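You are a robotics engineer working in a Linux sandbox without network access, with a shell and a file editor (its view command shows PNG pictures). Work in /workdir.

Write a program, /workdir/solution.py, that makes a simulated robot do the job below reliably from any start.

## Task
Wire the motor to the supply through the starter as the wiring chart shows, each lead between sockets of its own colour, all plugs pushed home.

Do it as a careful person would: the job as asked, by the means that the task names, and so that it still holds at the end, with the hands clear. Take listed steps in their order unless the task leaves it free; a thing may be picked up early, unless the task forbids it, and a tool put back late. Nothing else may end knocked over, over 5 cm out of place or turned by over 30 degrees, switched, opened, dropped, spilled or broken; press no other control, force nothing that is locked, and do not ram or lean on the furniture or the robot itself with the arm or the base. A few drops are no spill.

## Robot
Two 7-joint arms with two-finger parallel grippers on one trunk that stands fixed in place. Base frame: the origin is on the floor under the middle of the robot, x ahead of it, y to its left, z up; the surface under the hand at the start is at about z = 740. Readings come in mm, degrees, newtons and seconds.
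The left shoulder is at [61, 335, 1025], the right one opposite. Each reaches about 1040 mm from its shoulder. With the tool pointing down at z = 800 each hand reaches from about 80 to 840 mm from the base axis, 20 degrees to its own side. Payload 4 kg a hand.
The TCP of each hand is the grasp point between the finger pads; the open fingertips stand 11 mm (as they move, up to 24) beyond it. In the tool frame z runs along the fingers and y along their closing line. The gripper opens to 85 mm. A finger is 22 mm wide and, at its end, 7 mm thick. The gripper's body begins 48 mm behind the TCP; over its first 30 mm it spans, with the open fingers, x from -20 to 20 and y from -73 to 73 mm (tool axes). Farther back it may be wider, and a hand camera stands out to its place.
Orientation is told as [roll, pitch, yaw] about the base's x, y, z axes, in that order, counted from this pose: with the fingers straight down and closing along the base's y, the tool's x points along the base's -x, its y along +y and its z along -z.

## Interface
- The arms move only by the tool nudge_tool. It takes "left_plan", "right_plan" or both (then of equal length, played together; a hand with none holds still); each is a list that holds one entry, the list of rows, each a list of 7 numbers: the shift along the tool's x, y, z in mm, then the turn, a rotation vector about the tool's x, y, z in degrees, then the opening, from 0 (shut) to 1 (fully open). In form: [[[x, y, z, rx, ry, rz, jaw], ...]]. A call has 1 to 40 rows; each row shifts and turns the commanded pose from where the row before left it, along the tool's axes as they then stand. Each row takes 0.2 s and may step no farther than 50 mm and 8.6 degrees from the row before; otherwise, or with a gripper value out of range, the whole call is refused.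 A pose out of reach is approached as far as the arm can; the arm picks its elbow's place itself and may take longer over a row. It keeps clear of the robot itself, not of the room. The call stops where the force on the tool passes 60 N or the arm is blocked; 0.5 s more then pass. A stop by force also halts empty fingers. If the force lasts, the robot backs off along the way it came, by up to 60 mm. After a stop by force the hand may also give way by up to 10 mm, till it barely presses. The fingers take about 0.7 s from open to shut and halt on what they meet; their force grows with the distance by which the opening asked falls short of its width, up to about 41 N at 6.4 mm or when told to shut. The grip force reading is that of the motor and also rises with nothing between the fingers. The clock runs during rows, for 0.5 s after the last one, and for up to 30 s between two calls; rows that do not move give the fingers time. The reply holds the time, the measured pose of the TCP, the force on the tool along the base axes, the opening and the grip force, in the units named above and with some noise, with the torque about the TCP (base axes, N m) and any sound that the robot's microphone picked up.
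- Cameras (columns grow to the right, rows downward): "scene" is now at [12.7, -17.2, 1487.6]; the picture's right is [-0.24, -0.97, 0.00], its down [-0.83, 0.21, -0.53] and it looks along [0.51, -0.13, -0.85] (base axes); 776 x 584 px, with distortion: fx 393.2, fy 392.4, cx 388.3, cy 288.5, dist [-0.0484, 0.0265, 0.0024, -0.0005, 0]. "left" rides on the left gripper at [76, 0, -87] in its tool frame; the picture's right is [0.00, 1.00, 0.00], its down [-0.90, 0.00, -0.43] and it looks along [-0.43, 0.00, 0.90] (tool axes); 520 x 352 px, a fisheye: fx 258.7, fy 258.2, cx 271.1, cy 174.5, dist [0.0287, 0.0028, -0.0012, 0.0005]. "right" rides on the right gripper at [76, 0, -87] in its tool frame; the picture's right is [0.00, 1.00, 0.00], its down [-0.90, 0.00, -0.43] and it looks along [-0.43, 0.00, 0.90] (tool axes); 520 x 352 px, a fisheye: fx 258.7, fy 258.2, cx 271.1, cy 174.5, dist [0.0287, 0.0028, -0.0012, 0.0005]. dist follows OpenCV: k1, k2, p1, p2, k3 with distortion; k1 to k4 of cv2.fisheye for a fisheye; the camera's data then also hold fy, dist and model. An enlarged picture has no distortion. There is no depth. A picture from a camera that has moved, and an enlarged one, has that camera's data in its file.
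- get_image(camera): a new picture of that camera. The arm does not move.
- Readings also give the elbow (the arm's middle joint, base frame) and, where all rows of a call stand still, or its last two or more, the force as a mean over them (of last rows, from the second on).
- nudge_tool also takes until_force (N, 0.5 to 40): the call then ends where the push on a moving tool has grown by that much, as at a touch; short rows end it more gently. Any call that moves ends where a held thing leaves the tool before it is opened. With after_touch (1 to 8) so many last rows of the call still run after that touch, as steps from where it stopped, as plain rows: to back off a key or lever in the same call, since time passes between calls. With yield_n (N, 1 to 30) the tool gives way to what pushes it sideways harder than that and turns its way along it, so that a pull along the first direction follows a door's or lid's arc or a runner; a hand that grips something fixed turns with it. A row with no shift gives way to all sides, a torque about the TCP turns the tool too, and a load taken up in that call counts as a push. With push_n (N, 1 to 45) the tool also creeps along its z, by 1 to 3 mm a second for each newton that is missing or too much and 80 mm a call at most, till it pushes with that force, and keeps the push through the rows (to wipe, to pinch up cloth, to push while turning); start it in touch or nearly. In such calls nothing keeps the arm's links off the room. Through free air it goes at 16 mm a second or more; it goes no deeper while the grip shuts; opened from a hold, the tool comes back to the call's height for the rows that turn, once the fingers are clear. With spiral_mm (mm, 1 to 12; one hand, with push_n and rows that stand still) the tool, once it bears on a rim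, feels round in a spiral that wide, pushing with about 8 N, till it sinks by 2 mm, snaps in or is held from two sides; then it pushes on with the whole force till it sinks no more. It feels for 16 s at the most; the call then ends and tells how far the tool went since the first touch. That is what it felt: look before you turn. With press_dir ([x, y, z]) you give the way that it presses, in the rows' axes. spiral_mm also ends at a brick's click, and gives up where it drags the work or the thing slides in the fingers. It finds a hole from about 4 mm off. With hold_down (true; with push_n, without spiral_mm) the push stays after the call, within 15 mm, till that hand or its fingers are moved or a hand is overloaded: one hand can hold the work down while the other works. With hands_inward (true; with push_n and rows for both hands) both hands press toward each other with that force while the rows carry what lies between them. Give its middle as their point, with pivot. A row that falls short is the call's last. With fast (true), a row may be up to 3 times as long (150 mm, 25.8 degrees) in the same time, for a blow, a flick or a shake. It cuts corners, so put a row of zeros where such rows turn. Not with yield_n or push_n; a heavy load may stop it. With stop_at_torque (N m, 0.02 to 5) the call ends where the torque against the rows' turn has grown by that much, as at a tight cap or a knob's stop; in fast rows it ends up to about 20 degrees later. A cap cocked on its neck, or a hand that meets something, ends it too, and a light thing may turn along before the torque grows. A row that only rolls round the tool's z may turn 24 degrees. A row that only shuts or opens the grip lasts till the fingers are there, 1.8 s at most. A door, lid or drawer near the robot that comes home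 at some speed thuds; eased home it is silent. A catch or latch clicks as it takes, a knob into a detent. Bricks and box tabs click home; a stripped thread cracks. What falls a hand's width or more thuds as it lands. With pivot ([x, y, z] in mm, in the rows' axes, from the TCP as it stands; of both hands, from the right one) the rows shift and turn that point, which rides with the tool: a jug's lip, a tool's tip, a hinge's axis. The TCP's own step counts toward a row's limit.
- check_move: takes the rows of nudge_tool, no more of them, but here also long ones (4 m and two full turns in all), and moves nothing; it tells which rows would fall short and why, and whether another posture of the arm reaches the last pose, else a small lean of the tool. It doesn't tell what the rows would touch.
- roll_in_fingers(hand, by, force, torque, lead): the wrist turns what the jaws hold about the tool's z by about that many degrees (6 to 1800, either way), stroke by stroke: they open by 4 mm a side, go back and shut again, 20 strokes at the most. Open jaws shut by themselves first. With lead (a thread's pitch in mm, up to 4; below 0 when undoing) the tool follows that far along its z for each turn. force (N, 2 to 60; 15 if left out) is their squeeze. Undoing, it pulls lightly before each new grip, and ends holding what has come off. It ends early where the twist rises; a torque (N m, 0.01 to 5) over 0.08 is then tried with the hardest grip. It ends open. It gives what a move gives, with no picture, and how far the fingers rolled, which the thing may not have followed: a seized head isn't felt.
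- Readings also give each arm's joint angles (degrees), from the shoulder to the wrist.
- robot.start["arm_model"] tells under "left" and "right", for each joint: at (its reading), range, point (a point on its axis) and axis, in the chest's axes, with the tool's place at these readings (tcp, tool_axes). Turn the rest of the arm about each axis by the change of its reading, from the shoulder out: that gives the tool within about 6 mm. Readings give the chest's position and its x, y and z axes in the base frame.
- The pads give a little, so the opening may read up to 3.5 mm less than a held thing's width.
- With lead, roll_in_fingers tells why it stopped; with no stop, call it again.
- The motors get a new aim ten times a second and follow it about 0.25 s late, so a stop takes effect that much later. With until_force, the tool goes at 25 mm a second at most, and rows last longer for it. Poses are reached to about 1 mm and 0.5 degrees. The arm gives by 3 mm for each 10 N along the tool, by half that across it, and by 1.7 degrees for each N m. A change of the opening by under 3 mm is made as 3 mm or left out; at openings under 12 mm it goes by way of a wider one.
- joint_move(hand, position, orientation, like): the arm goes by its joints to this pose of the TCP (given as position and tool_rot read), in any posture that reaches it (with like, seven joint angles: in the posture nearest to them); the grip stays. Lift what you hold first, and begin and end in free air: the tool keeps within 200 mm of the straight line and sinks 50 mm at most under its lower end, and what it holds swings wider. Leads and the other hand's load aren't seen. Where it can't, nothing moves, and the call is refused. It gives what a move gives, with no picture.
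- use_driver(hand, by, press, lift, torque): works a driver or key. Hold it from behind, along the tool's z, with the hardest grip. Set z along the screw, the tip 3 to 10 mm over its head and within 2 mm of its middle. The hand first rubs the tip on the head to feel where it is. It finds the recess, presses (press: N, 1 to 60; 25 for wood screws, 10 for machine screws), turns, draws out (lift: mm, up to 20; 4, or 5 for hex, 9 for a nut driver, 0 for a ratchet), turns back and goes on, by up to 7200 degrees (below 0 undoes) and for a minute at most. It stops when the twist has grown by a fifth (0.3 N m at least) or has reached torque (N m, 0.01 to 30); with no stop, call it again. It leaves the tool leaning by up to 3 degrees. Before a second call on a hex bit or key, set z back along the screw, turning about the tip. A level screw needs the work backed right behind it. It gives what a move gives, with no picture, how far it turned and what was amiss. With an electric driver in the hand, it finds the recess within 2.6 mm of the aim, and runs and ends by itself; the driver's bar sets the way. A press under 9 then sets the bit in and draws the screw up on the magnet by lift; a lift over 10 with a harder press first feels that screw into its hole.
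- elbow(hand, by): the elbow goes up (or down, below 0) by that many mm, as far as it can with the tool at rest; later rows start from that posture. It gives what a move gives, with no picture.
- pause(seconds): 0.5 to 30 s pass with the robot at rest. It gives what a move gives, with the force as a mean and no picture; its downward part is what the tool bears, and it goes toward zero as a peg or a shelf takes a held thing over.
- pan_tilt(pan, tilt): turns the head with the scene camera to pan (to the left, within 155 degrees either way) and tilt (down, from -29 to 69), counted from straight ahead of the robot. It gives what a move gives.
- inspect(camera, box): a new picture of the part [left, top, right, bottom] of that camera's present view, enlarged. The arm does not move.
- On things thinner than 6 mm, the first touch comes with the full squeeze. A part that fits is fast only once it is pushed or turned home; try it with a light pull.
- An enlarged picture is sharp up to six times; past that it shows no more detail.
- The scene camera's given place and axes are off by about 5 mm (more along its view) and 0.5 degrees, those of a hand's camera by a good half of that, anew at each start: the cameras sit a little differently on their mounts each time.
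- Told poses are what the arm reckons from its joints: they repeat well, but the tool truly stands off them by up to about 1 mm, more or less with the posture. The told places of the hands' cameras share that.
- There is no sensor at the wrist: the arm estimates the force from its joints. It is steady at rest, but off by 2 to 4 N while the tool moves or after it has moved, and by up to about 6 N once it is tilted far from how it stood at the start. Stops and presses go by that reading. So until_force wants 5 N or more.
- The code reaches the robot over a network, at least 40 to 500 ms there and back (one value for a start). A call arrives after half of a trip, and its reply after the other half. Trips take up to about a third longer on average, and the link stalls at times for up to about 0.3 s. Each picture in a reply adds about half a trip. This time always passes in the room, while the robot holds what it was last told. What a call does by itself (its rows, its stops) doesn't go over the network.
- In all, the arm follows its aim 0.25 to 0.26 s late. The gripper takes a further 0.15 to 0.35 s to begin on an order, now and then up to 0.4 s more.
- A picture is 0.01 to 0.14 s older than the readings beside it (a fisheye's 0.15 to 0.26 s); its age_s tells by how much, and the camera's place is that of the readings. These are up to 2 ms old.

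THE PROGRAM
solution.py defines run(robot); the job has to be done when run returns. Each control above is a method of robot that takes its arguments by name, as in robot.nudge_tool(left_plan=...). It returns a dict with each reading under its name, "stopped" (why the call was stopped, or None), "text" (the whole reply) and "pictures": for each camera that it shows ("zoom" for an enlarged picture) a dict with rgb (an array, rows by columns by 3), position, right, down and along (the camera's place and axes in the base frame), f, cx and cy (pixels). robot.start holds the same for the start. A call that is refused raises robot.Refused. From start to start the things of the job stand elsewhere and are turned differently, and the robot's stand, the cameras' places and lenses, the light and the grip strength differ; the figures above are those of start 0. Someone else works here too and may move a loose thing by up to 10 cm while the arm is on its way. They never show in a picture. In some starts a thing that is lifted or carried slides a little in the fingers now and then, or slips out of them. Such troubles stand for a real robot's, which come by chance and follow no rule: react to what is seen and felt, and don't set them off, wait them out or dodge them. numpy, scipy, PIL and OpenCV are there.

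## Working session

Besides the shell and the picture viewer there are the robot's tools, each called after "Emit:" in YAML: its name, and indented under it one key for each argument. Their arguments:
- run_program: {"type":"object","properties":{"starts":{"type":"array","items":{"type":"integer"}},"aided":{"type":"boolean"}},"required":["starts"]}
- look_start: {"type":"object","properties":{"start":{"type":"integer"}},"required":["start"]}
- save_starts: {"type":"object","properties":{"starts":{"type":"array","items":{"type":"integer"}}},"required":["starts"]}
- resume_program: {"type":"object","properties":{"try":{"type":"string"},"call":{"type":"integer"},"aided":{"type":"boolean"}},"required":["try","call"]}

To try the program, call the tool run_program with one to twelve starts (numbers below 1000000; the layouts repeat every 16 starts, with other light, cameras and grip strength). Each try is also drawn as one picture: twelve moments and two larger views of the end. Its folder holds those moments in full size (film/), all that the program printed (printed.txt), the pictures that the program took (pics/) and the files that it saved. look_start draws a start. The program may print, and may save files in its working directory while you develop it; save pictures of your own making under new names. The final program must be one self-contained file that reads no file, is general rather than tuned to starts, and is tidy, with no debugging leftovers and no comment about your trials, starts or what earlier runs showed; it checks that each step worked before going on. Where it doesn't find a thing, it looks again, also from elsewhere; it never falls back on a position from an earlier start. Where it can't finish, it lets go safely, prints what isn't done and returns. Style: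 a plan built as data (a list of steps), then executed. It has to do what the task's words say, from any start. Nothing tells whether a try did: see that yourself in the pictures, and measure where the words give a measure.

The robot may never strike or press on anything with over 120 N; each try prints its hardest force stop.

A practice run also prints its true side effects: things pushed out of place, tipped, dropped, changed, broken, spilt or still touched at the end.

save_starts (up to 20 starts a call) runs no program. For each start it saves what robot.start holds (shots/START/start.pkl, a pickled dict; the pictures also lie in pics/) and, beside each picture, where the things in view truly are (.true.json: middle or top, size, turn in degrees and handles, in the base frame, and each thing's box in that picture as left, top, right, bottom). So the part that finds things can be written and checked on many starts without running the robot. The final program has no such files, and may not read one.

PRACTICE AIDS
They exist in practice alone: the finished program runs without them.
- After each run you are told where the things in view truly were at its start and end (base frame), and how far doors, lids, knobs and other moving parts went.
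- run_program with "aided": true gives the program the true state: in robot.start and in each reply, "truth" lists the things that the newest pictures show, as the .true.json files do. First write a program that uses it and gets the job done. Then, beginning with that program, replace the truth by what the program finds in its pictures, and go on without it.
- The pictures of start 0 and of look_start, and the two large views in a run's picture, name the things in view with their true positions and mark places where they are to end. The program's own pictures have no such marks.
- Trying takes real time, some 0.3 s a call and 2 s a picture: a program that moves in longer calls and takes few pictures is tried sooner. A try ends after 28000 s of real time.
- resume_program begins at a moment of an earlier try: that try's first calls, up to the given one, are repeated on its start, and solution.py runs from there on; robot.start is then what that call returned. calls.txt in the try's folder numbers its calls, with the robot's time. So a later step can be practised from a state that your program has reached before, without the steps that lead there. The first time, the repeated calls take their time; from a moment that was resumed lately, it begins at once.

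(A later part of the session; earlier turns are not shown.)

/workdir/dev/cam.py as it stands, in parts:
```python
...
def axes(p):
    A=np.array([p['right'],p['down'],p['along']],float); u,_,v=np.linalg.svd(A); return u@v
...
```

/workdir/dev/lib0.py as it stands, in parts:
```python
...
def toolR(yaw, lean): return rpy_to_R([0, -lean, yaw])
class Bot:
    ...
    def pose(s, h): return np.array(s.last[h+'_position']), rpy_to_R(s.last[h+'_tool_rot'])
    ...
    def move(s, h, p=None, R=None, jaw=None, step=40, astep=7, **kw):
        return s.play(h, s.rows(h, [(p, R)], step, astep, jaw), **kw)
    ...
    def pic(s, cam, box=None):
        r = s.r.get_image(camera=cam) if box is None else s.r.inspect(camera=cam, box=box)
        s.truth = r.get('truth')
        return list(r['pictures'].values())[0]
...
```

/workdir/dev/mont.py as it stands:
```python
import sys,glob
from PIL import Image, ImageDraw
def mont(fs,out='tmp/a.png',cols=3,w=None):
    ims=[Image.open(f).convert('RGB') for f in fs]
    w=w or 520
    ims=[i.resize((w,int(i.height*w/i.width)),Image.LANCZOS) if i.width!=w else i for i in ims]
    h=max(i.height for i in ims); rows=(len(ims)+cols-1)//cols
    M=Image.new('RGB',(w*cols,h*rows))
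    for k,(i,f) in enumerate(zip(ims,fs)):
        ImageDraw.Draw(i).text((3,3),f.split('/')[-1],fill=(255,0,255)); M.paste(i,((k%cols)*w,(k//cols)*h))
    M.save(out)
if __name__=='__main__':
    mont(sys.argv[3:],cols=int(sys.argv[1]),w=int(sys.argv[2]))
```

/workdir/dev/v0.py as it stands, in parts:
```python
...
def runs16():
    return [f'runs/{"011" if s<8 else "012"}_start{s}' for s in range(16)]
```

```bash
cd /workdir; python3 dev/mont.py 4 390 runs/010_start0/pics/0[0-9][1-9]_*.png runs/010_start0/pics/0[1-9]0_*.png runs/007_start0/pics/02*.png; cat runs/007_start0/calls.txt | cut -c1-150; cat runs/007_start0/printed.txt | cut -c1-200
```

```text
1 2.4 s nudge_tool
2 4.0 s nudge_tool
3 5.6 s nudge_tool
4 6.7 s nudge_tool
5 7.8 s nudge_tool
6 8.8 s nudge_tool
7 9.0 s inspect
8 10.2 s nudge_tool
9 11.1 s nudge_tool
10 12.1 s nudge_tool
11 13.1 s nudge_tool
12 14.0 s nudge_tool
13 15.0 s nudge_tool
14 15.9 s nudge_tool
15 16.9 s nudge_tool
16 17.9 s nudge_tool
17 18.8 s nudge_tool
18 19.1 s inspect
19 20.2 s nudge_tool
20 21.6 s nudge_tool
21 21.8 s inspect
22 23.2 s nudge_tool
23 23.5 s get_image
24 25.7 s nudge_tool
25 26.0 s inspect
t 2.4 left [457.9, 89.7, 836.4] [-0.1, -15.0, 14.1] F [2.7, 0.9, -1.1] w 25.6 0.0  err [-0.5  0.3 -0.6] wall 1.4 []
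t 4.0 left [458.2, 89.2, 766.5] [-0.1, -15.0, 14.1] F [3.0, 0.8, 2.1] w 25.6 0.0  err [-0.2 -0.2 -0.5] wall 0.9 []
t 5.6 left [458.2, 89.4, 766.9] [-0.1, -15.1, 14.1] F [2.9, 1.0, 2.3] w 13.6 40.9  err [-0.2  0.  -0.1] wall 1.3 []
tip [-38.1  -0.1  30.9]
t 6.7 left [458.2, 90.2, 807.2] [-0.1, -15.1, 14.1] F [2.4, 0.8, 0.0] w 13.6 40.6  err [0.  0.8 0.3] wall 2.7 []
t 7.8 left [496.7, 43.8, 804.0] [0.0, -15.2, 0.2] F [1.7, 1.7, -1.1] w 13.6 40.6  err [ 1.   0.7 -1. ] wall 2.6 []
t 8.8 left [518.5, 43.3, 804.7] [0.1, -14.9, 0.1] F [2.4, 1.4, 0.1] w 13.6 40.7  err [ 0.8  0.2 -0.3] wall 2.1 []
t 10.2 left [521.6, 43.5, 805.2] [0.1, -15.0, 0.1] F [1.5, 0.2, -0.3] w 13.6 40.8  err [-0.1  0.4  0.2] wall 1.6 []
t 11.1 left [524.5, 43.4, 805.1] [0.1, -14.9, 0.1] F [-2.1, 0.7, 0.4] w 13.6 41.1  err [-0.2  0.3  0.1] wall 1.3 []
t 12.1 left [525.4, 43.3, 805.0] [0.2, -14.8, 0.0] F [-4.3, 1.0, 1.1] w 13.6 40.9  err [-2.3  0.2  0. ] wall 1.5 []
t 13.1 left [526.2, 43.2, 804.5] [0.3, -14.6, 0.0] F [-7.1, 2.1, 1.9] w 13.6 40.8  err [-4.5  0.1 -0.5] wall 1.3 []
t 14.0 left [530.8, 43.3, 804.3] [0.2, -14.6, 0.0] F [-3.6, 0.9, -1.3] w 13.6 40.7  err [-2.9  0.2 -0.7] wall 1.3 []
t 15.0 left [531.8, 43.2, 804.5] [0.2, -14.4, 0.0] F [-7.9, 1.1, 1.0] w 13.6 40.4  err [-4.9  0.1 -0.5] wall 1.2 []
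t 15.9 left [532.3, 43.1, 804.5] [0.3, -14.2, 0.0] F [-11.3, 2.3, 3.2] w 13.6 40.7  err [-7.4 -0.  -0.5] wall 1.1 []
t 16.9 left [532.6, 43.4, 804.2] [0.4, -13.9, -0.1] F [-15.4, 3.4, 4.8] w 13.6 40.8  err [-10.1   0.3  -0.8] wall 1.1 []
t 17.9 left [532.8, 43.3, 804.3] [0.6, -13.6, -0.1] F [-20.6, 4.8, 6.9] w 13.6 41.2  err [-12.9   0.2  -0.7] wall 1.2 []
t 18.8 left [533.1, 43.2, 804.3] [0.8, -13.2, -0.2] F [-26.0, 6.1, 8.6] w 13.6 40.7  err [-15.6   0.1  -0.7] wall 0.9 []
t 20.2 left [532.7, 43.6, 804.0] [0.2, -14.7, 0.0] F [0.1, 2.7, 2.5] w 13.6 40.5  err [-0.4  0.4 -0.3] wall 1.3 []
t 21.6 left [533.3, 43.5, 804.3] [0.1, -15.3, 0.0] F [1.6, 1.7, 1.3] w 22.8 0.1  err [0.2 0.3 0. ] wall 1.2 []
t 23.2 left [518.1, 44.6, 862.6] [0.0, -15.0, 0.0] F [3.9, -1.3, 0.0] w 22.8 0.0  err [0.3 1.1 0.3] wall 0.8 []
t 25.7 left [450.1, 250.4, 950.0] [0.0, -15.1, 0.0] F [3.4, 2.7, 0.3] w 22.8 0.0  err [0.1 0.4 0. ] wall 1.2 []
[{'name': 'blue lead', 'centre': [434.0, 35.0, 753.0], 'corners': [[507.0, 24.0, 747.0], [518.0, 44.0, 783.0], [373.0, 61.0, 747.0], [367.0, 30.0, 742.0]], 'top_z': 783.0}, {'name': 'blue plug', 'cent
```

View /workdir/tmp/a.png

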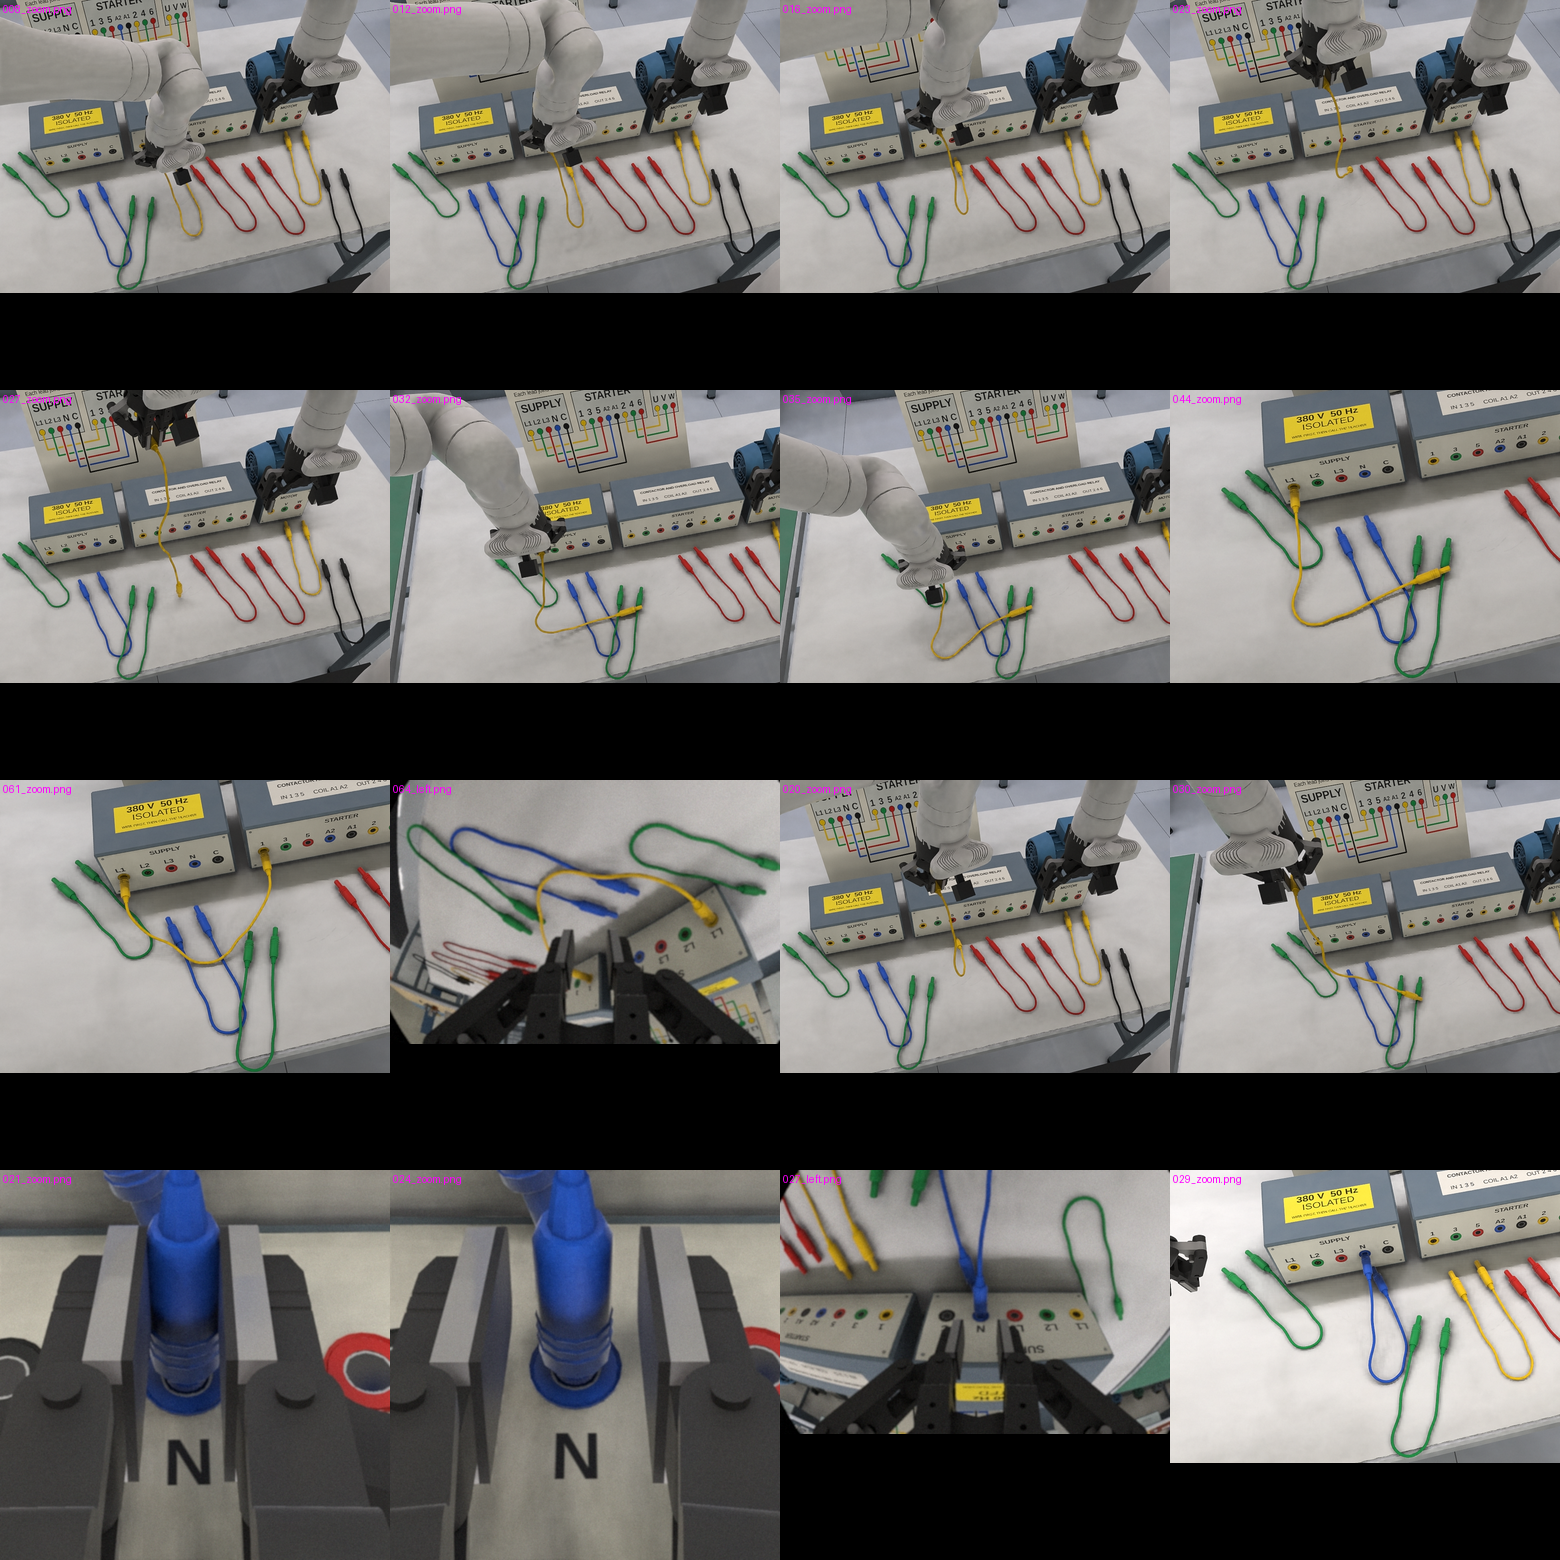

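```bash
cd /workdir; cat > dev/e1.py <<'E'
def run(robot):
    b = Bot(robot); h='left'
    R=toolR(0,15); p0=np.array([516,43.1,805.0])
    b.show=lambda *a: None
    for dy,dz in [(0,0),(1,0),(-1,0),(0,1),(0,-1),(2,0),(-2,0),(0,2),(0,-2),(3,0),(-3,0),(0,3),(0,-3)]:
        p=p0+[0,dy,dz]
        b.move(h,p,R,step=6); a=b.pose(h)[0]
        L=b.move(h,p+[24,0,0],step=4)
        print((dy,dz),'pre',a,'end',L['left_position'],L['left_tool_rot'],L['left_force'])
        b.move(h,p,step=6)
    b.pic('left',[211,180,331,300])
    for dy,dz in [(3.5,0),(-2,3),(0,-3.5)]:
        p=p0+[3,dy,dz]
        b.move(h,p,R,step=6); t=b.last['time']
        L=robot.nudge_tool(left_plan=[[[0,0,0,0,0,0,0]]*3],push_n=16,spiral_mm=5,press_dir=[float(v) for v in R.T@[1,0,0]])
        b.last=L; b.cmd[h]=b.pose(h)
        print('spiral',(dy,dz),L['time']-t,L['left_position'],L['left_tool_rot'],L['left_force'],L['stopped'],L['text'][:300].replace('\n',' | '))
        b.pic('left',[211,180,331,300])
        b.move(h,b.pose(h)[0]-[18,0,0],step=6)
E
cat dev/lib0.py dev/e1.py > solution.py
```

```text
(no output)
```

Emit:
resume_program:
  try: "007_start0"
  call: 7

```text
start 0: the program ran to its end; ended at 130 s after 52 calls; force stops 0; side effects: patch a is still touched; picture: runs/013_start0/film.png
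truly, at the start (base frame, mm): yellow lead middle [395.0, -134.0, 743.0]; yellow plug middle [502.0, -87.0, 747.0], turned -77.0 degrees; yellow plug middle [512.0, -132.0, 747.0], turned -77.0 degrees; green lead middle [513.0, 175.0, 743.0]; green plug middle [596.0, 255.0, 747.0], turned -54.0 degrees; green plug middle [623.0, 218.0, 747.0], turned -54.0 degrees; red lead middle [352.0, -344.0, 743.0]; red plug middle [459.0, -297.0, 747.0], turned -77.0 degrees; red plug middle [469.0, -342.0, 747.0], turned -77.0 degrees; blue lead middle [371.0, 44.0, 743.0]; blue plug middle [477.0, 94.0, 747.0], turned -76.0 degrees; blue plug middle [487.0, 50.0, 747.0], turned -76.0 degrees; black lead middle [280.0, -471.0, 743.0]; black plug middle [397.0, -470.0, 747.0], turned -100.0 degrees; black plug middle [388.0, -515.0, 747.0], turned -100.0 degrees; yellow lead middle [411.0, -430.0, 743.0]
truly, at the end (base frame, mm): yellow lead middle [395.0, -134.0, 743.0]; yellow plug middle [502.0, -87.0, 747.0], turned -77.0 degrees; yellow plug middle [512.0, -132.0, 747.0], turned -77.0 degrees; green lead middle [513.0, 175.0, 743.0]; green plug middle [596.0, 255.0, 747.0], turned -54.0 degrees; green plug middle [623.0, 218.0, 747.0], turned -54.0 degrees; red lead middle [352.0, -344.0, 743.0]; red plug middle [459.0, -297.0, 747.0], turned -77.0 degrees; red plug middle [469.0, -342.0, 747.0], turned -77.0 degrees; blue lead middle [429.0, 31.0, 744.0]; blue plug middle [530.0, 39.0, 789.0], turned -102.0 degrees; blue plug middle [540.0, 32.0, 747.0], turned -75.0 degrees; black lead middle [280.0, -471.0, 743.0]; black plug middle [397.0, -470.0, 747.0], turned -100.0 degrees; black plug middle [388.0, -515.0, 747.0], turned -100.0 degrees; yellow lead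 middle [411.0, -430.0, 743.0]
(0, 0) pre [516.1  42.9 805.1] end [531.7, 43.2, 804.0] [0.4, -14.0, 0.0] [-11.7, 3.5, 3.0]
(1, 0) pre [516.3  44.  805.2] end [532.4, 43.2, 805.5] [0.4, -14.3, 0.0] [-9.7, 3.7, 5.1]
(-1, 0) pre [515.9  41.9 806.1] end [532.6, 43.1, 805.5] [0.3, -14.3, 0.0] [-12.4, 5.9, 4.8]
(0, 1) pre [516.2  43.  807.1] end [532.3, 43.2, 806.0] [0.2, -14.2, -0.1] [-12.0, 2.6, 1.5]
(0, -1) pre [516.2  42.8 806. ] end [532.4, 43.2, 806.1] [0.2, -14.4, 0.0] [-12.7, 5.4, 5.6]
(2, 0) pre [515.8  45.2 807.6] end [532.7, 43.7, 807.0] [0.1, -14.3, -0.2] [-9.8, 2.4, 3.2]
(-2, 0) pre [515.9  40.7 807.5] end [522.1, 39.7, 803.7] [0.5, -13.1, -0.6] [-26.1, 2.1, 1.3]
(0, 2) pre [516.7  43.  810.6] end [523.3, 42.2, 806.8] [0.5, -13.2, -0.5] [-24.4, 4.4, 3.2]
(0, -2) pre [516.9  42.3 806.5] end [524.7, 42.7, 802.6] [0.4, -13.4, -0.5] [-23.5, 3.6, 2.3]
(3, 0) pre [516.2  45.7 808.9] end [526.2, 45.6, 805.0] [0.4, -13.6, -0.3] [-17.6, 2.3, 2.0]
(-3, 0) pre [517.   39.9 809.3] end [527.6, 39.6, 806.0] [0.3, -13.8, -0.3] [-20.0, 2.2, 1.6]
(0, 3) pre [517.   42.7 813.1] end [529.8, 42.8, 809.5] [0.3, -14.1, -0.2] [-13.0, 3.5, 1.2]
(0, -3) pre [517.1  42.8 807.6] end [531.6, 43.0, 804.7] [0.3, -14.4, -0.1] [-12.0, 2.5, -0.1]
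spiral (3.5, 0) 18.0 [532.6, 44.1, 815.9] [0.1, -14.8, 0.1] [-5.4, 3.1, 2.6] None time: 86.8 | left_position: [532.6, 44.1, 815.9] | left_tool_rot: [0.1, -14.8, 0.1] | left_force: [-5.4, 3.1, 2.6] | left_mean force: [-4.68, 1.14, 0.07] | left_torque: [-0.24, 0.51, 0.04] | left_width: 13.2 | left_grip_force: 40.6 | left_joint angles: [22.5, 42.7, -21.3, 96.0, 39.9, 37.9, 112.0] | left_elbow: [324.0
spiral (-2, 3) 17.799999999999997 [533.2, 37.5, 814.0] [0.1, -15.0, -0.2] [-6.6, 2.9, 2.5] None time: 107.5 | left_position: [533.2, 37.5, 814.0] | left_tool_rot: [0.1, -15.0, -0.2] | left_force: [-6.6, 2.9, 2.5] | left_mean force: [-4.77, 1.14, -0.18] | left_torque: [-0.12, 0.32, 0.06] | left_width: 13.2 | left_grip_force: 40.8 | left_joint angles: [22.9, 43.4, -21.8, 95.4, 40.9, 38.2, 111.0] | left_elbow: [32
spiral (0, -3.5) 17.900000000000006 [534.6, 36.2, 800.4] [-0.3, -15.2, -0.3] [-7.5, -0.7, 3.6] None time: 128.5 | left_position: [534.6, 36.2, 800.4] | left_tool_rot: [-0.3, -15.2, -0.3] | left_force: [-7.5, -0.7, 3.6] | left_mean force: [-4.79, 1.39, 0.77] | left_torque: [-0.08, 0.04, -0.22] | left_width: 13.2 | left_grip_force: 41.2 | left_joint angles: [23.0, 44.8, -21.4, 96.0, 42.9, 36.2, 109.2] | left_elbow: [
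```

```bash
cd /workdir; python3 dev/mont.py 4 390 runs/013_start0/pics/*zoom.png; grep spiral runs/013_start0/printed.txt | cut -c1-100
```

```text
spiral (3.5, 0) 18.0 [532.6, 44.1, 815.9] [0.1, -14.8, 0.1] [-5.4, 3.1, 2.6] None time: 86.8 | left_
spiral (-2, 3) 17.799999999999997 [533.2, 37.5, 814.0] [0.1, -15.0, -0.2] [-6.6, 2.9, 2.5] None time
spiral (0, -3.5) 17.900000000000006 [534.6, 36.2, 800.4] [-0.3, -15.2, -0.3] [-7.5, -0.7, 3.6] None 
```

View /workdir/tmp/a.png

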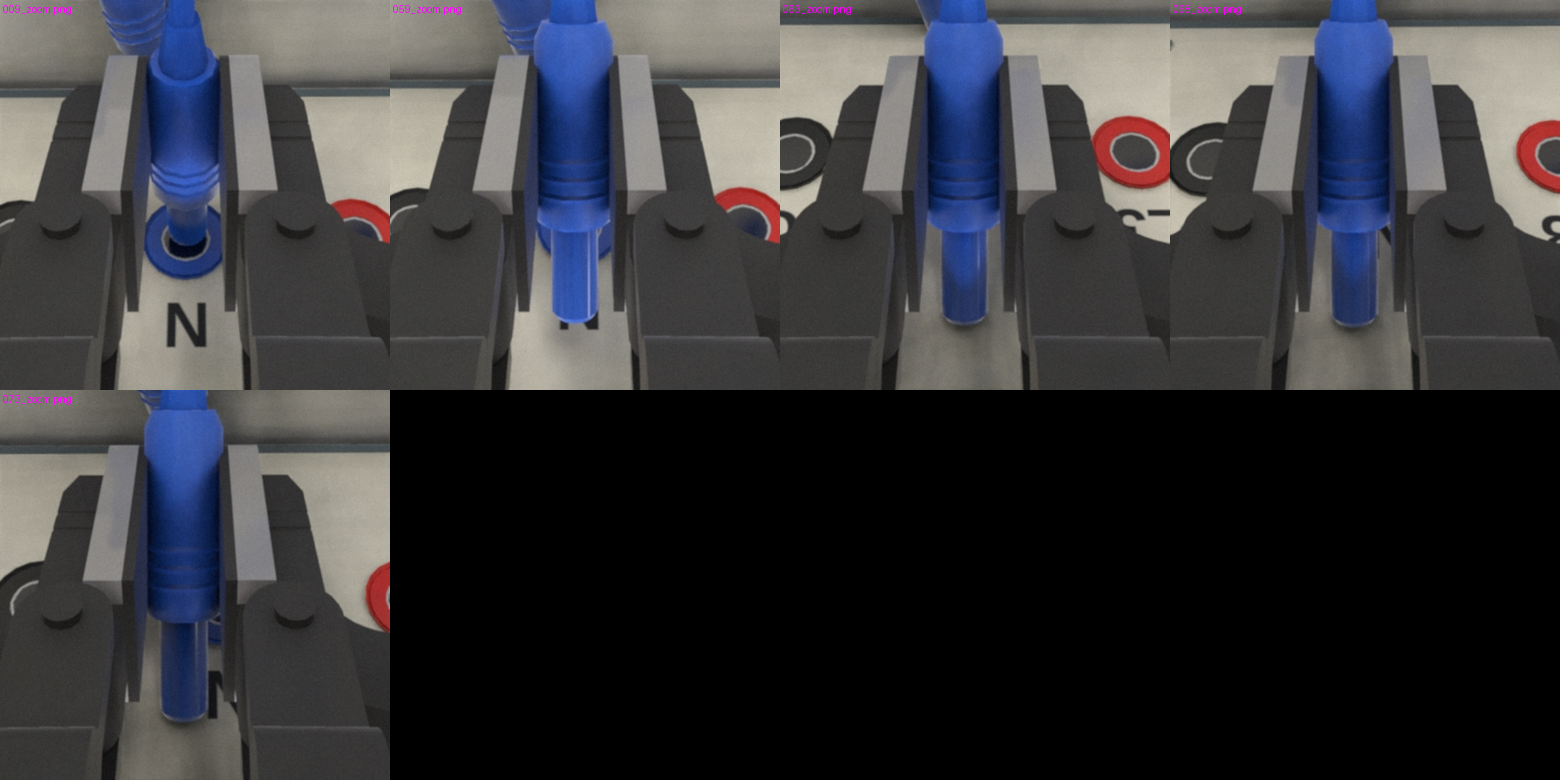

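```bash
cd /workdir; mkdir -p src; cat > src/p1.py <<'E'
"""Wires a motor to its supply through a starter with eight patch leads.

Places are in mm in the bench frame: the origin is on the table top under
socket L1, x runs into the panels, y to the left and z up.
"""
from dataclasses import dataclass

import cv2
import numpy as np
from scipy.optimize import least_squares, minimize
from scipy.spatial.transform import Rotation

# ------------------------------------------------------------------ the job

SOCKETS = {  # name: (place in the row, colour)
    'L1': (0, 'yellow'), 'L2': (1, 'green'), 'L3': (2, 'red'), 'N': (3, 'blue'), 'C': (4, 'black'),
    '1': (6, 'yellow'), '3': (7, 'green'), '5': (8, 'red'), 'A2': (9, 'blue'), 'A1': (10, 'black'),
    '2': (11, 'yellow'), '4': (12, 'green'), '6': (13, 'red'),
    'U': (15, 'yellow'), 'V': (16, 'green'), 'W': (17, 'red'),
}
HUES = {'red': 0, 'yellow': 47, 'green': 140, 'blue': 222}
COLOURS = (*HUES, 'black')
SIDES = {'left': 1, 'right': -1}

TABLE_Z = 740.0
SOCKET_PITCH, SOCKET_Z, RING_RADIUS = 36.0, 45.0, 8.2
PLUG_RADIUS, PLUG_TIP = 7.0, 25.5
PLUG_SHAPE = (  # pieces along the axis from the plug's middle: (from, radius, to, radius)
    (9.5, 3.8, 25.5, 3.8), (-25.5, 6.75, 9.5, 6.75), (-35.5, 2.3, -25.5, 3.5))
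X, Y, Z = np.eye(3)


class Trouble(Exception):
    """A step that could not be done."""


def unit(v):
    return v / np.linalg.norm(v, axis=-1, keepdims=True)


def heading(yaw):
    """The level unit vector(s) at this yaw in degrees."""
    a = np.radians(yaw)
    return np.stack([np.cos(a), np.sin(a), np.zeros_like(a)], -1)


def turn(axis, degrees):
    return Rotation.from_rotvec(np.multiply(axis, degrees), degrees=True).as_matrix()


def wrap(degrees):
    return (degrees + 180) % 360 - 180


def grid(*ranges):
    """All points of a grid, as an array [..., len(ranges)]."""
    return np.stack(np.meshgrid(*ranges, indexing='ij'), -1).astype(float)


def nominal(name):
    """Where a socket's mouth belongs in the row."""
    return np.array([0, -SOCKET_PITCH * SOCKETS[name][0], SOCKET_Z])


@dataclass
class Frame:
    """An origin and three axes (the columns), told in an outer frame."""
    origin: np.ndarray
    axes: np.ndarray

    def inward(self, points):
        return (np.asarray(points, float) - self.origin) @ self.axes

    def outward(self, points):
        return np.asarray(points, float) @ self.axes.T + self.origin


BASE = Frame(np.zeros(3), np.eye(3))


# ------------------------------------------------------------------ cameras

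class View:
    """A picture and its camera, told in a given frame.

    fix corrects the camera's mount: a shift (mm) and a turn (degrees) in its own axes.
    """

    def __init__(self, picture, frame=BASE, fix=np.zeros(6)):
        self.rgb = picture['rgb']
        u, _, v = np.linalg.svd(np.array([picture[k] for k in ('right', 'down', 'along')], float))
        told = u @ v @ frame.axes
        self.position = frame.inward(picture['position']) + fix[:3] @ told
        self.axes = turn(fix[3:], 1).T @ told
        self.focal = np.array([picture['f'], picture.get('fy', picture['f'])])
        self.middle = np.array([picture['cx'], picture['cy']])
        self.model = picture.get('model')
        self.dist = picture.get('dist')

    def project(self, points):
        seen = (np.asarray(points, float) - self.position) @ self.axes.T
        n = seen[..., :2] / np.maximum(seen[..., 2:], 1e-3)
        r2 = (n ** 2).sum(-1, keepdims=True)
        if self.model == 'fisheye':
            r = np.sqrt(r2) + 1e-12
            angle = np.arctan(r)
            n = n * angle * np.polyval([*self.dist[::-1], 1], angle ** 2) / r
        elif self.dist is not None:
            k1, k2, p1, p2, k3 = self.dist
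            x, y = n[..., :1], n[..., 1:]
            n = n * (1 + r2 * (k1 + r2 * (k2 + r2 * k3))) + np.concatenate(
                [2 * p1 * x * y + p2 * (r2 + 2 * x * x), p1 * (r2 + 2 * y * y) + 2 * p2 * x * y], -1)
        return n * self.focal + self.middle

    def shows(self, points, margin=1):
        pixels = self.project(points)
        return ((pixels >= margin) & (pixels < np.array(self.rgb.shape[1::-1]) - margin)).all(-1)

    def sample(self, image, points):
        """What an image of this view holds at a 2-D array of points."""
        pixels = self.project(points).astype(np.float32)
        return cv2.remap(image, pixels, None, cv2.INTER_LINEAR, borderMode=cv2.BORDER_REPLICATE)

    def box(self, points):
        """The part of the picture that holds the points."""
        pixels = self.project(points).reshape(-1, 2)
        pixels = np.clip(pixels, 0, np.array(self.rgb.shape[1::-1]) - 1)
        return [int(v) for v in (*pixels.min(0), *pixels.max(0))]

    def onto(self, point, normal, level):
        """Slides a point along its line of sight to the plane point . normal = level."""
        ray = point - self.position
        return point + ray * np.expand_dims((level - point @ normal) / (ray @ normal), -1)


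def white_of(rgb):
    """The colour of the pale ground that fills much of a picture."""
    pixels = rgb.reshape(-1, 3).astype(np.float32)
    light = pixels.min(1)
    low, high = np.percentile(light, [70, 92])
    return np.median(pixels[(light >= low) & (light <= high)], axis=0)


def tints(rgb, white):
    """For each lead colour, how much each pixel is of it (0 to 1)."""
    hsv = cv2.cvtColor((rgb / white).astype(np.float32), cv2.COLOR_RGB2HSV)
    hue, light = hsv[..., 0], hsv[..., 2]
    chroma = hsv[..., 1] * light / (light + 0.05)
    vivid = np.clip((chroma - 0.2) / 0.35, 0, 1)
    maps = {c: vivid * np.clip((34 - abs(wrap(hue - h))) / 12, 0, 1) for c, h in HUES.items()}
    maps['black'] = np.clip((0.55 - light) / 0.25, 0, 1) * np.clip((0.45 - chroma) / 0.2, 0, 1)
    return maps


# ------------------------------------------------------------------ sockets

def find_row(view):
    """The bench frame, from the row of coloured rings in a picture; None if it is not seen."""
    maps = tints(view.rgb, white_of(view.rgb))
    image = np.dstack([maps[c] for c in HUES])
    half, span = int(SOCKET_PITCH / 4), int(-nominal('W')[1] / 2)
    level = grid(np.arange(350, 950, 2), np.arange(700, -900, -2), [TABLE_Z + SOCKET_Z])[:, :, 0]
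    width = level.shape[1] - span - 2 * half
    rings = [(place * 2 * half + half, COLOURS.index(colour))
             for place, colour in SOCKETS.values() if colour in HUES]
    best, bench = 0.06 * len(rings), None
    for yaw in np.arange(-20, 20.1, 0.75):
        points = level @ turn(Z, yaw).T
        top = cv2.GaussianBlur(view.sample(image, points), (0, 0), 2)
        score = 0
        for at, c in rings:
            here, before, after = (top[:, k:k + width, c] for k in (at, at - half, at + half))
            score = score + 0.3 * np.tanh((here - np.maximum(before, after)) / 0.3)
        if score.max() > best:
            i, j = np.unravel_index(score.argmax(), score.shape)
            best, bench = score.max(), Frame(points[i, j + half] - SOCKET_Z * Z, turn(Z, yaw))
    return bench


def find_ring(view, near, colour, reach, least=0.6):
    """The middle of the socket's ring that is seen within reach of a point of the panel, or None."""
    step, rim = 0.25, RING_RADIUS + 2.5
    span = np.arange(-reach - rim, reach + rim + step / 2, step)
    points = near + grid([0], span, span)[0]
    if not view.shows(points[::len(span) - 1, ::len(span) - 1]).all():
        return None
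    patch = view.sample(view.rgb, points).astype(np.float32)
    white = white_of(patch)
    ink = np.clip(((1 - patch / white).max(-1) - 0.2) / 0.4, 0, 1)
    offsets = np.arange(-rim, rim + step / 2, step)
    radius = np.linalg.norm(grid(offsets, offsets), axis=-1)
    edge = (RING_RADIUS - radius) * np.exp(-(radius - RING_RADIUS) ** 2 / 1.6)
    edge = np.where(edge > 0, edge / edge[edge > 0].sum(), -edge / edge[edge < 0].sum())
    score = cv2.matchTemplate(ink, edge.astype(np.float32), cv2.TM_CCORR)
    i, j = np.unravel_index(score.argmax(), score.shape)
    size = len(offsets)
    band = tints(patch[i:i + size, j:j + size], white)[colour][abs(radius - 6.8) < 0.8]
    if score[i, j] < least or band.mean() < 0.3 or not (0 < min(i, j) and max(i, j) < len(score) - 1):
        return None
    peak = np.clip(score[i - 1:i + 2, j - 1:j + 2] - score[i - 1:i + 2, j - 1:j + 2].min(), 0, None) + 1e-9
    shift = (peak[..., None] * grid([-1, 0, 1], [-1, 0, 1])).sum((0, 1)) / peak.sum()
    return points[i + size // 2, j + size // 2] + np.array([0, *shift]) * step


def rings_in(view, sockets, reach, least=0.6):
    """The sockets that a view shows: {name: a point on the line of sight}."""
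    found = {name: find_ring(view, place, SOCKETS[name][1], reach, least) for name, place in sockets.items()}
    return {name: point for name, point in found.items() if point is not None}
E
cat > dev/off.py <<'E'
import sys,glob,json,pickle,time
import numpy as np
from PIL import Image
np.set_printoptions(precision=1, suppress=True, linewidth=160)
for f in sorted(glob.glob('/workdir/src/p*.py')): exec(compile(open(f).read(),f,'exec'),globals())
def load(path):
    path=path.replace('.png','')
    d=json.load(open(path+'.json')); d={k:(np.array(v,float) if isinstance(v,list) else v) for k,v in d.items()}
    d['rgb']=np.array(Image.open(path+'.png').convert('RGB')); return d
def runs16():
    return [f'runs/{"011" if s<8 else "012"}_start{s}' for s in range(16)]
def tile(ims,cols,out='tmp/a.png'):
    h=max(i.shape[0] for i in ims); w=max(i.shape[1] for i in ims); rows=(len(ims)+cols-1)//cols
    M=np.zeros((h*rows,w*cols,3),np.uint8)
    for k,i in enumerate(ims):
        if i.ndim==2: i=np.dstack([i]*3)
        M[(k//cols)*h:(k//cols)*h+i.shape[0],(k%cols)*w:(k%cols)*w+i.shape[1]]=i
    Image.fromarray(M).save(out)
E
cat > tmp/t2.py <<'E'
exec(open('dev/off.py').read())
B=[]
for s,d in enumerate(runs16()):
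    P=[load(f) for f in sorted(glob.glob(d+'/pics/*.png'))[3:]]
    t=time.time(); b=find_row(View(P[0])); t=time.time()-t
    pts={}
    for p in P[1:]:
        v=View(p,b)
        for n,q in rings_in(v,{n:nominal(n) for n in SOCKETS},14,0.4).items(): pts[n]=v.onto(q,Z,SOCKET_Z)-nominal(n)
    E=np.array(list(pts.values()))
    print(s,'%.1fs'%t,b.origin,np.degrees(np.arctan2(b.axes[1,0],b.axes[0,0])).round(1),len(pts),'\n  x',E[:,0],'\n  y',E[:,1])
    B.append((b.origin,b.axes))
pickle.dump(B,open('tmp/benches.pkl','wb'))
E
python3 tmp/t2.py; cat runs/011_start0/pics/004_zoom.json
```

```text
0 1.2s [565.4 163.1 740. ] -0.5 16 
  x [-0.6 -0.9 -1.1 -1.3 -1.3 -1.  -1.5 -1.3 -1.5 -1.7 -1.  -1.5 -1.7 -1.3 -1.7 -1.7] 
  y [-6.1 -5.9 -5.5 -5.  -4.6 -3.4 -2.9 -2.3 -1.5 -0.8 -0.1  0.8  1.6  3.4  4.4  5.5]
1 1.2s [667.7 196.2 740. ] -0.5 16 
  x [-1.6 -2.2 -2.3 -2.  -2.  -2.9 -1.6 -1.6 -1.3 -1.6 -0.6 -0.9 -1.3 -0.6 -0.7 -0.5] 
  y [-0.8 -1.  -1.  -0.9 -0.8 -0.8 -0.7 -0.7 -0.7 -0.7 -0.8 -0.7 -0.7 -0.6 -0.8 -0.9]
2 1.2s [620.2 246.6 740. ] -0.5 16 
  x [-3.5 -0.4 -0.3 -0.2 -0.   0.7  0.6  0.8  0.9  1.   1.5  1.5  1.7  2.2  2.1  2.3] 
  y [ 3.2  3.2  2.7  2.4  2.1  1.1  1.   0.7  0.2 -0.3 -0.8 -1.3 -1.8 -2.8 -3.3 -4.1]
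3 1.2s [673.4 158.1 740. ] -0.5 16 
  x [-0.  -0.2  0.   0.1 -0.   0.4  0.4  0.4  0.3  0.2  0.7  0.5  0.5  0.7  0.7  0.7] 
  y [ 2.   1.3  1.1  0.3  0.  -0.7 -1.3 -1.5 -1.8 -2.  -2.2 -2.6 -2.9 -2.9 -3.2 -3.4]
4 1.2s [562.9 248.5 740. ] 0.2 16 
  x [ 2.1  1.9  1.8  1.6  1.5  1.7  1.5  1.4  1.2  1.2  1.4  1.2 -1.5  1.   0.8  0.6] 
  y [ 3.   2.6  2.2  1.8  1.4  0.7  0.1 -0.3 -0.8 -1.4 -2.  -2.5 -3.3 -4.2 -5.1 -5.6]
5 1.2s [570.7 307.  740. ] -0.5 16 
  x [-0.4 -0.8 -0.8 -0.6 -0.8 -0.5 -0.5 -0.5 -0.6 -0.7 -0.2 -0.4 -0.4 -0.2 -0.4 -0.4] 
  y [-0.5 -0.9 -1.  -0.9 -1.  -1.3 -1.4 -1.5 -1.4 -1.4 -1.6 -1.6 -1.6 -1.4 -1.5 -1.3]
6 1.2s [681.8 198.1 740. ] -0.5 16 
  x [-0.5 -0.4 -0.4 -0.3 -0.   1.   0.8  1.   1.1  1.2  2.1  1.9  1.9  2.9  2.8  3.1] 
  y [ 3.9  3.5  3.   2.5  2.2  1.4  0.7  0.4 -0.1 -0.7 -1.5 -1.7 -2.1 -3.3 -3.8 -4.3]
7 1.2s [677.4 162.1 740. ] -0.5 16 
  x [-2.2 -2.4 -2.3 -4.4 -2.1 -1.3 -1.3 -1.1 -1.  -0.8 -0.3 -0.4 -0.5  0.2  0.2  0.3] 
  y [-0.1 -0.5 -0.6 -0.4 -1.  -1.1 -1.6 -1.5 -1.5 -1.6 -1.4 -1.5 -1.2 -0.9 -0.8 -0.6]
8 1.2s [707.9 211.8 740. ] -0.5 16 
  x [-2.2 -2.4 -2.1 -2.2 -2.1 -1.2 -1.4 -1.2 -1.2 -1.2 -0.5 -0.5 -0.9 -0.  -0.2 -0. ] 
  y [ 0.6  0.2 -0.1 -0.3 -0.4 -0.5 -0.7 -0.9 -0.8 -0.8 -1.  -1.  -0.7 -0.7 -0.6 -0.5]
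9 1.2s [560.9 246.4 740. ] 0.2 16 
  x [-5.  -4.4 -1.9 -1.7 -3.5 -0.4 -0.4 -0.2  0.1 -1.6  1.   1.1  1.3  2.2  2.3  2.5] 
  y [-4.3 -3.7 -3.  -2.6 -2.1 -1.2 -0.9 -0.5 -0.4  0.1  0.2  0.4  0.5  0.7  0.5  0.6]
10 1.2s [603.  240.6 740. ] 0.2 16 
  x [-4.3 -1.9 -2.  -2.  -2.1 -1.5 -1.7 -1.8 -1.9 -3.2 -1.4 -1.4 -1.5 -1.3 -1.4 -1.5] 
  y [-5.8 -4.6 -3.8 -2.9 -2.3 -1.  -0.4  0.3  0.8  0.9  1.7  1.8  2.1  2.7  3.   3.2]
11 1.1s [652.7 300.9 740. ] 0.2 16 
  x [0.1 0.2 0.2 0.3 0.2 0.7 0.6 0.7 0.7 0.7 1.2 1.1 1.1 1.6 1.5 1.5] 
  y [ 1.1  1.2  1.2  1.1  1.1  0.9  0.8  0.6  0.6  0.5  0.5  0.1  0.1 -0.2 -0.3 -0.4]
12 1.2s [623.1 348.6 740. ] -0.5 16 
  x [-2.1 -2.2 -2.1 -1.9 -1.9 -0.9 -1.  -1.  -0.7 -0.8 -0.2 -0.2 -0.2  0.6  0.5  0.6] 
  y [-0.2 -0.2 -0.3 -0.3 -0.2 -0.4 -0.4 -0.5 -0.7 -0.8 -0.7 -1.  -1.1 -1.4 -1.6 -1.7]
13 1.2s [704.6 293.9 740. ] -0.5 16 
  x [-1.4  0.9  0.5  0.4  0.1  0.2 -0.1 -0.5 -0.7 -1.  -0.7 -1.1 -1.2 -1.3 -1.9 -2.4] 
  y [-5.  -4.6 -4.1 -3.6 -3.3 -2.2 -1.7 -1.2 -0.6 -0.1  0.6  1.   1.6  2.7  3.5  4.1]
14 1.2s [711.4 151.8 740. ] -0.5 16 
  x [-0.5 -1.4 -1.5 -1.6 -1.7 -1.2 -1.7 -1.9 -2.1 -2.3 -1.7 -2.2 -2.6 -2.2 -2.5 -2.9] 
  y [-5.3 -4.9 -4.4 -4.  -3.6 -2.6 -2.1 -1.6 -1.  -0.5 -0.1  0.6  1.1  2.2  2.9  3.6]
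15 1.3s [597.4 148.6 740. ] 0.2 16 
  x [ 0.6  0.  -0.2 -0.4 -0.6 -0.2 -0.8 -1.  -1.2 -1.4 -1.2 -1.7 -1.8 -2.  -2.4 -2.5] 
  y [-4.5 -4.  -3.5 -3.1 -2.5 -1.7 -1.3 -0.8 -0.4 -0.   0.3  0.6  1.   1.8  1.9  2.2]
{"position": [17.6, -12.9, 1491.9], "right": [-0.1723, -0.985, 0.0], "down": [-0.8065, 0.1411, -0.5742], "along": [0.5656, -0.0989, -0.8187], "f": 888.0, "cx": 812.9, "cy": 182.9, "age_s": 0.053}
```

```bash
cd /workdir; cat > src/p3.py <<'E'


# ------------------------------------------------------------------ arms

DOWN = np.diag([-1.0, 1.0, -1.0])
REST_JOINTS = {'left': [0, 0, 0, 0, 0, 0, 0], 'right': [0, 0, 0, 0, 0, 0, 0]}
ARM_REACH, WRIST_LENGTH = 715.0, 310.0


def tool_axes(attitude):
    """The tool's axes for (yaw, lean, roll): lean tips the fingers ahead, roll to the left."""
    yaw, lean, roll = attitude
    return turn(Z, yaw) @ turn(X, roll) @ turn(Y, -lean) @ DOWN


class Arm:
    """One arm with its gripper and camera, moved in the bench frame."""

    def __init__(self, robot, side):
        self.robot, self.side, self.sign = robot, side, SIDES[side]
        self.bench, self.fix = BASE, np.zeros(7)
        self.reply, self.attitude = robot.start, np.zeros(3)
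        self.jaw = 1.0
        self.resync()

    def reading(self, name):
        return np.array(self.reply[f'{self.side}_{name}'], float)

    @property
    def tool(self):
        """The measured tool frame."""
        axes = Rotation.from_euler('xyz', self.reading('tool_rot'), degrees=True).as_matrix() @ DOWN
        return Frame(self.bench.inward(self.reading('position')), self.bench.axes.T @ axes)

    @property
    def force(self):
        return self.reading('force') @ self.bench.axes

    @property
    def shoulder(self):
        return self.bench.inward([61, 335 * self.sign, 1025])

    def resync(self):
        """Takes the measured pose for the commanded one."""
        self.aim = self.tool

    def stretch(self, place, attitude):
        """How far the wrist is from the shoulder in this pose."""
        return np.linalg.norm(place - WRIST_LENGTH * tool_axes(attitude)[:, 2] - self.shoulder)

    def rows(self, poses, step, start=None):
        """Rows that lead straight through poses (place, attitude), and the pose that they end in."""
        at, attitude = start or (self.aim, self.attitude)
        rows = []
        for place, goal in poses:
            place = at.origin if place is None else np.asarray(place, float)
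            goal = attitude if goal is None else np.asarray(goal, float)
            count = int(max(np.linalg.norm(place - at.origin) / step,
                            np.linalg.norm(goal - attitude) / 6.5 + (not rows) * 0.5)) + 1
            for point, pose in zip(np.linspace(at.origin, place, count + 1)[1:],
                                   np.linspace(attitude, goal, count + 1)[1:]):
                axes = tool_axes(pose)
                spin = Rotation.from_matrix(at.axes.T @ axes).as_rotvec(degrees=True)
                spin *= min(1, 8.4 / max(np.linalg.norm(spin), 1e-9))
                rows.append([*map(float, at.inward(point)), *map(float, spin), float(self.jaw)])
                at = Frame(point, at.axes @ turn(spin, 1))
            attitude = goal
        return rows, (at, attitude)

    def can_reach(self, *poses):
        """Whether the arm can go through these poses from where it is."""
        rows, _ = self.rows(poses, 48)
        merged = rows[:0]
        reply = self.robot.check_move(**{f'{self.side}_plan': [rows[:40]]})
        return 'every row is in reach' in reply['text']

    def play(self, rows, **options):
        """Runs rows; returns why they were stopped, or None."""
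        for first in range(0, len(rows), 40):
            self.reply = self.robot.nudge_tool(**{f'{self.side}_plan': [rows[first:first + 40]]}, **options)
            if self.reply['stopped']:
                self.resync()
                return self.reply['stopped']
        return None

    def go(self, *poses, step=45, opening=None, **options):
        """Moves through poses; returns why it was stopped, or None."""
        if opening is not None:
            self.jaw = opening / 85
        rows, (self.aim, self.attitude) = self.rows(poses, step)
        stopped = self.play(rows, **options)
        LOG(self, 'go', len(rows), stopped) #dev
        return stopped

    def move(self, *poses, **options):
        """Moves through free air, and checks that it arrived."""
        stopped = self.go(*poses, **options)
        missed = np.linalg.norm(self.tool.origin - self.aim.origin)
        if stopped or missed > 8:
            self.resync()
            raise Trouble(f'the {self.side} hand did not arrive ({stopped or "out of reach"})')

    def wait(self, rows=2):
        self.play([[0.0] * 6 + [float(self.jaw)]] * rows)

    def grip(self, opening):
        self.jaw = opening / 85
        self.wait(1)
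        LOG(self, 'grip') #dev

    def picture(self, points=None):
        """A picture by the hand's camera, of all that it sees or enlarged round some points."""
        self.wait(1)
        if points is None:
            self.reply = self.robot.get_image(camera=self.side)
        else:
            view = View(self.robot.start['pictures'][self.side], BASE, self.fix)
            view.position = self.tool.outward(self.mount.origin)
            self.reply = self.robot.inspect(camera=self.side, box=view.box(points))
        self.resync()
        return next(iter(self.reply['pictures'].values()))
E
cat > dev/log.py <<'E'


import time as _time, pickle as _pickle
np.set_printoptions(precision=1, suppress=True, linewidth=200)
def LOG(arm, *what):
    r = arm.reply
    print('  t%.1f' % r['time'], arm.side[0], *what, arm.tool.origin, arm.attitude, 'err', arm.tool.origin - arm.aim.origin, 'F', arm.force, 'w', arm.reading('width'), arm.reading('grip_force'), 'j7', arm.reading('joint angles')[6])
E
cat > dev/e1.py <<'E'
def run(robot):
    arms={s:Arm(robot,s) for s in SIDES}
    for a in arms.values():
        a.move(([380,430*a.sign,1150],(0,20,0))); print(a.side,a.reading('joint angles'))
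    robot.pan_tilt(pan=-5,tilt=55)
    pic=robot.get_image(camera='scene')['pictures']['scene']
    bench=find_row(View(pic)); print(bench)
    data={'bench':(bench.origin,bench.axes),'scene':[pic]}
    v=View(pic,bench)
    for y in (330,-90,-510):
        P=grid([-350,200],[y,y-450],[0])
        data['scene'].append(robot.inspect(camera='scene',box=v.box(P))['pictures']['zoom'])
    for a in arms.values():
        a.bench=bench; a.resync(); data[a.side]=[]
        target=np.array([0,-300+200*a.sign,45.])
        for att in [(0,10,0),(-30*a.sign,15,0),(35*a.sign,15,0),(0,25,-30*a.sign),(0,45,0),(0,25,12*a.sign)]:
            R=tool_axes(att)
            a.go((target-R@(np.array([76,0,-87])+230*np.array([-.43,0,.9])),att))
            data[a.side].append(a.picture()); print(a.reply.keys() if att[1]==10 else '', a.tool.origin)
        a.move((bench.inward([380,430*a.sign,1150]),(0,20,0))); print(a.side,a.reading('joint angles'))
    _pickle.dump(data,open('calib.pkl','wb'))
E
cat src/p1.py src/p3.py dev/log.py dev/e1.py > solution.py
```

```text
(no output)
```

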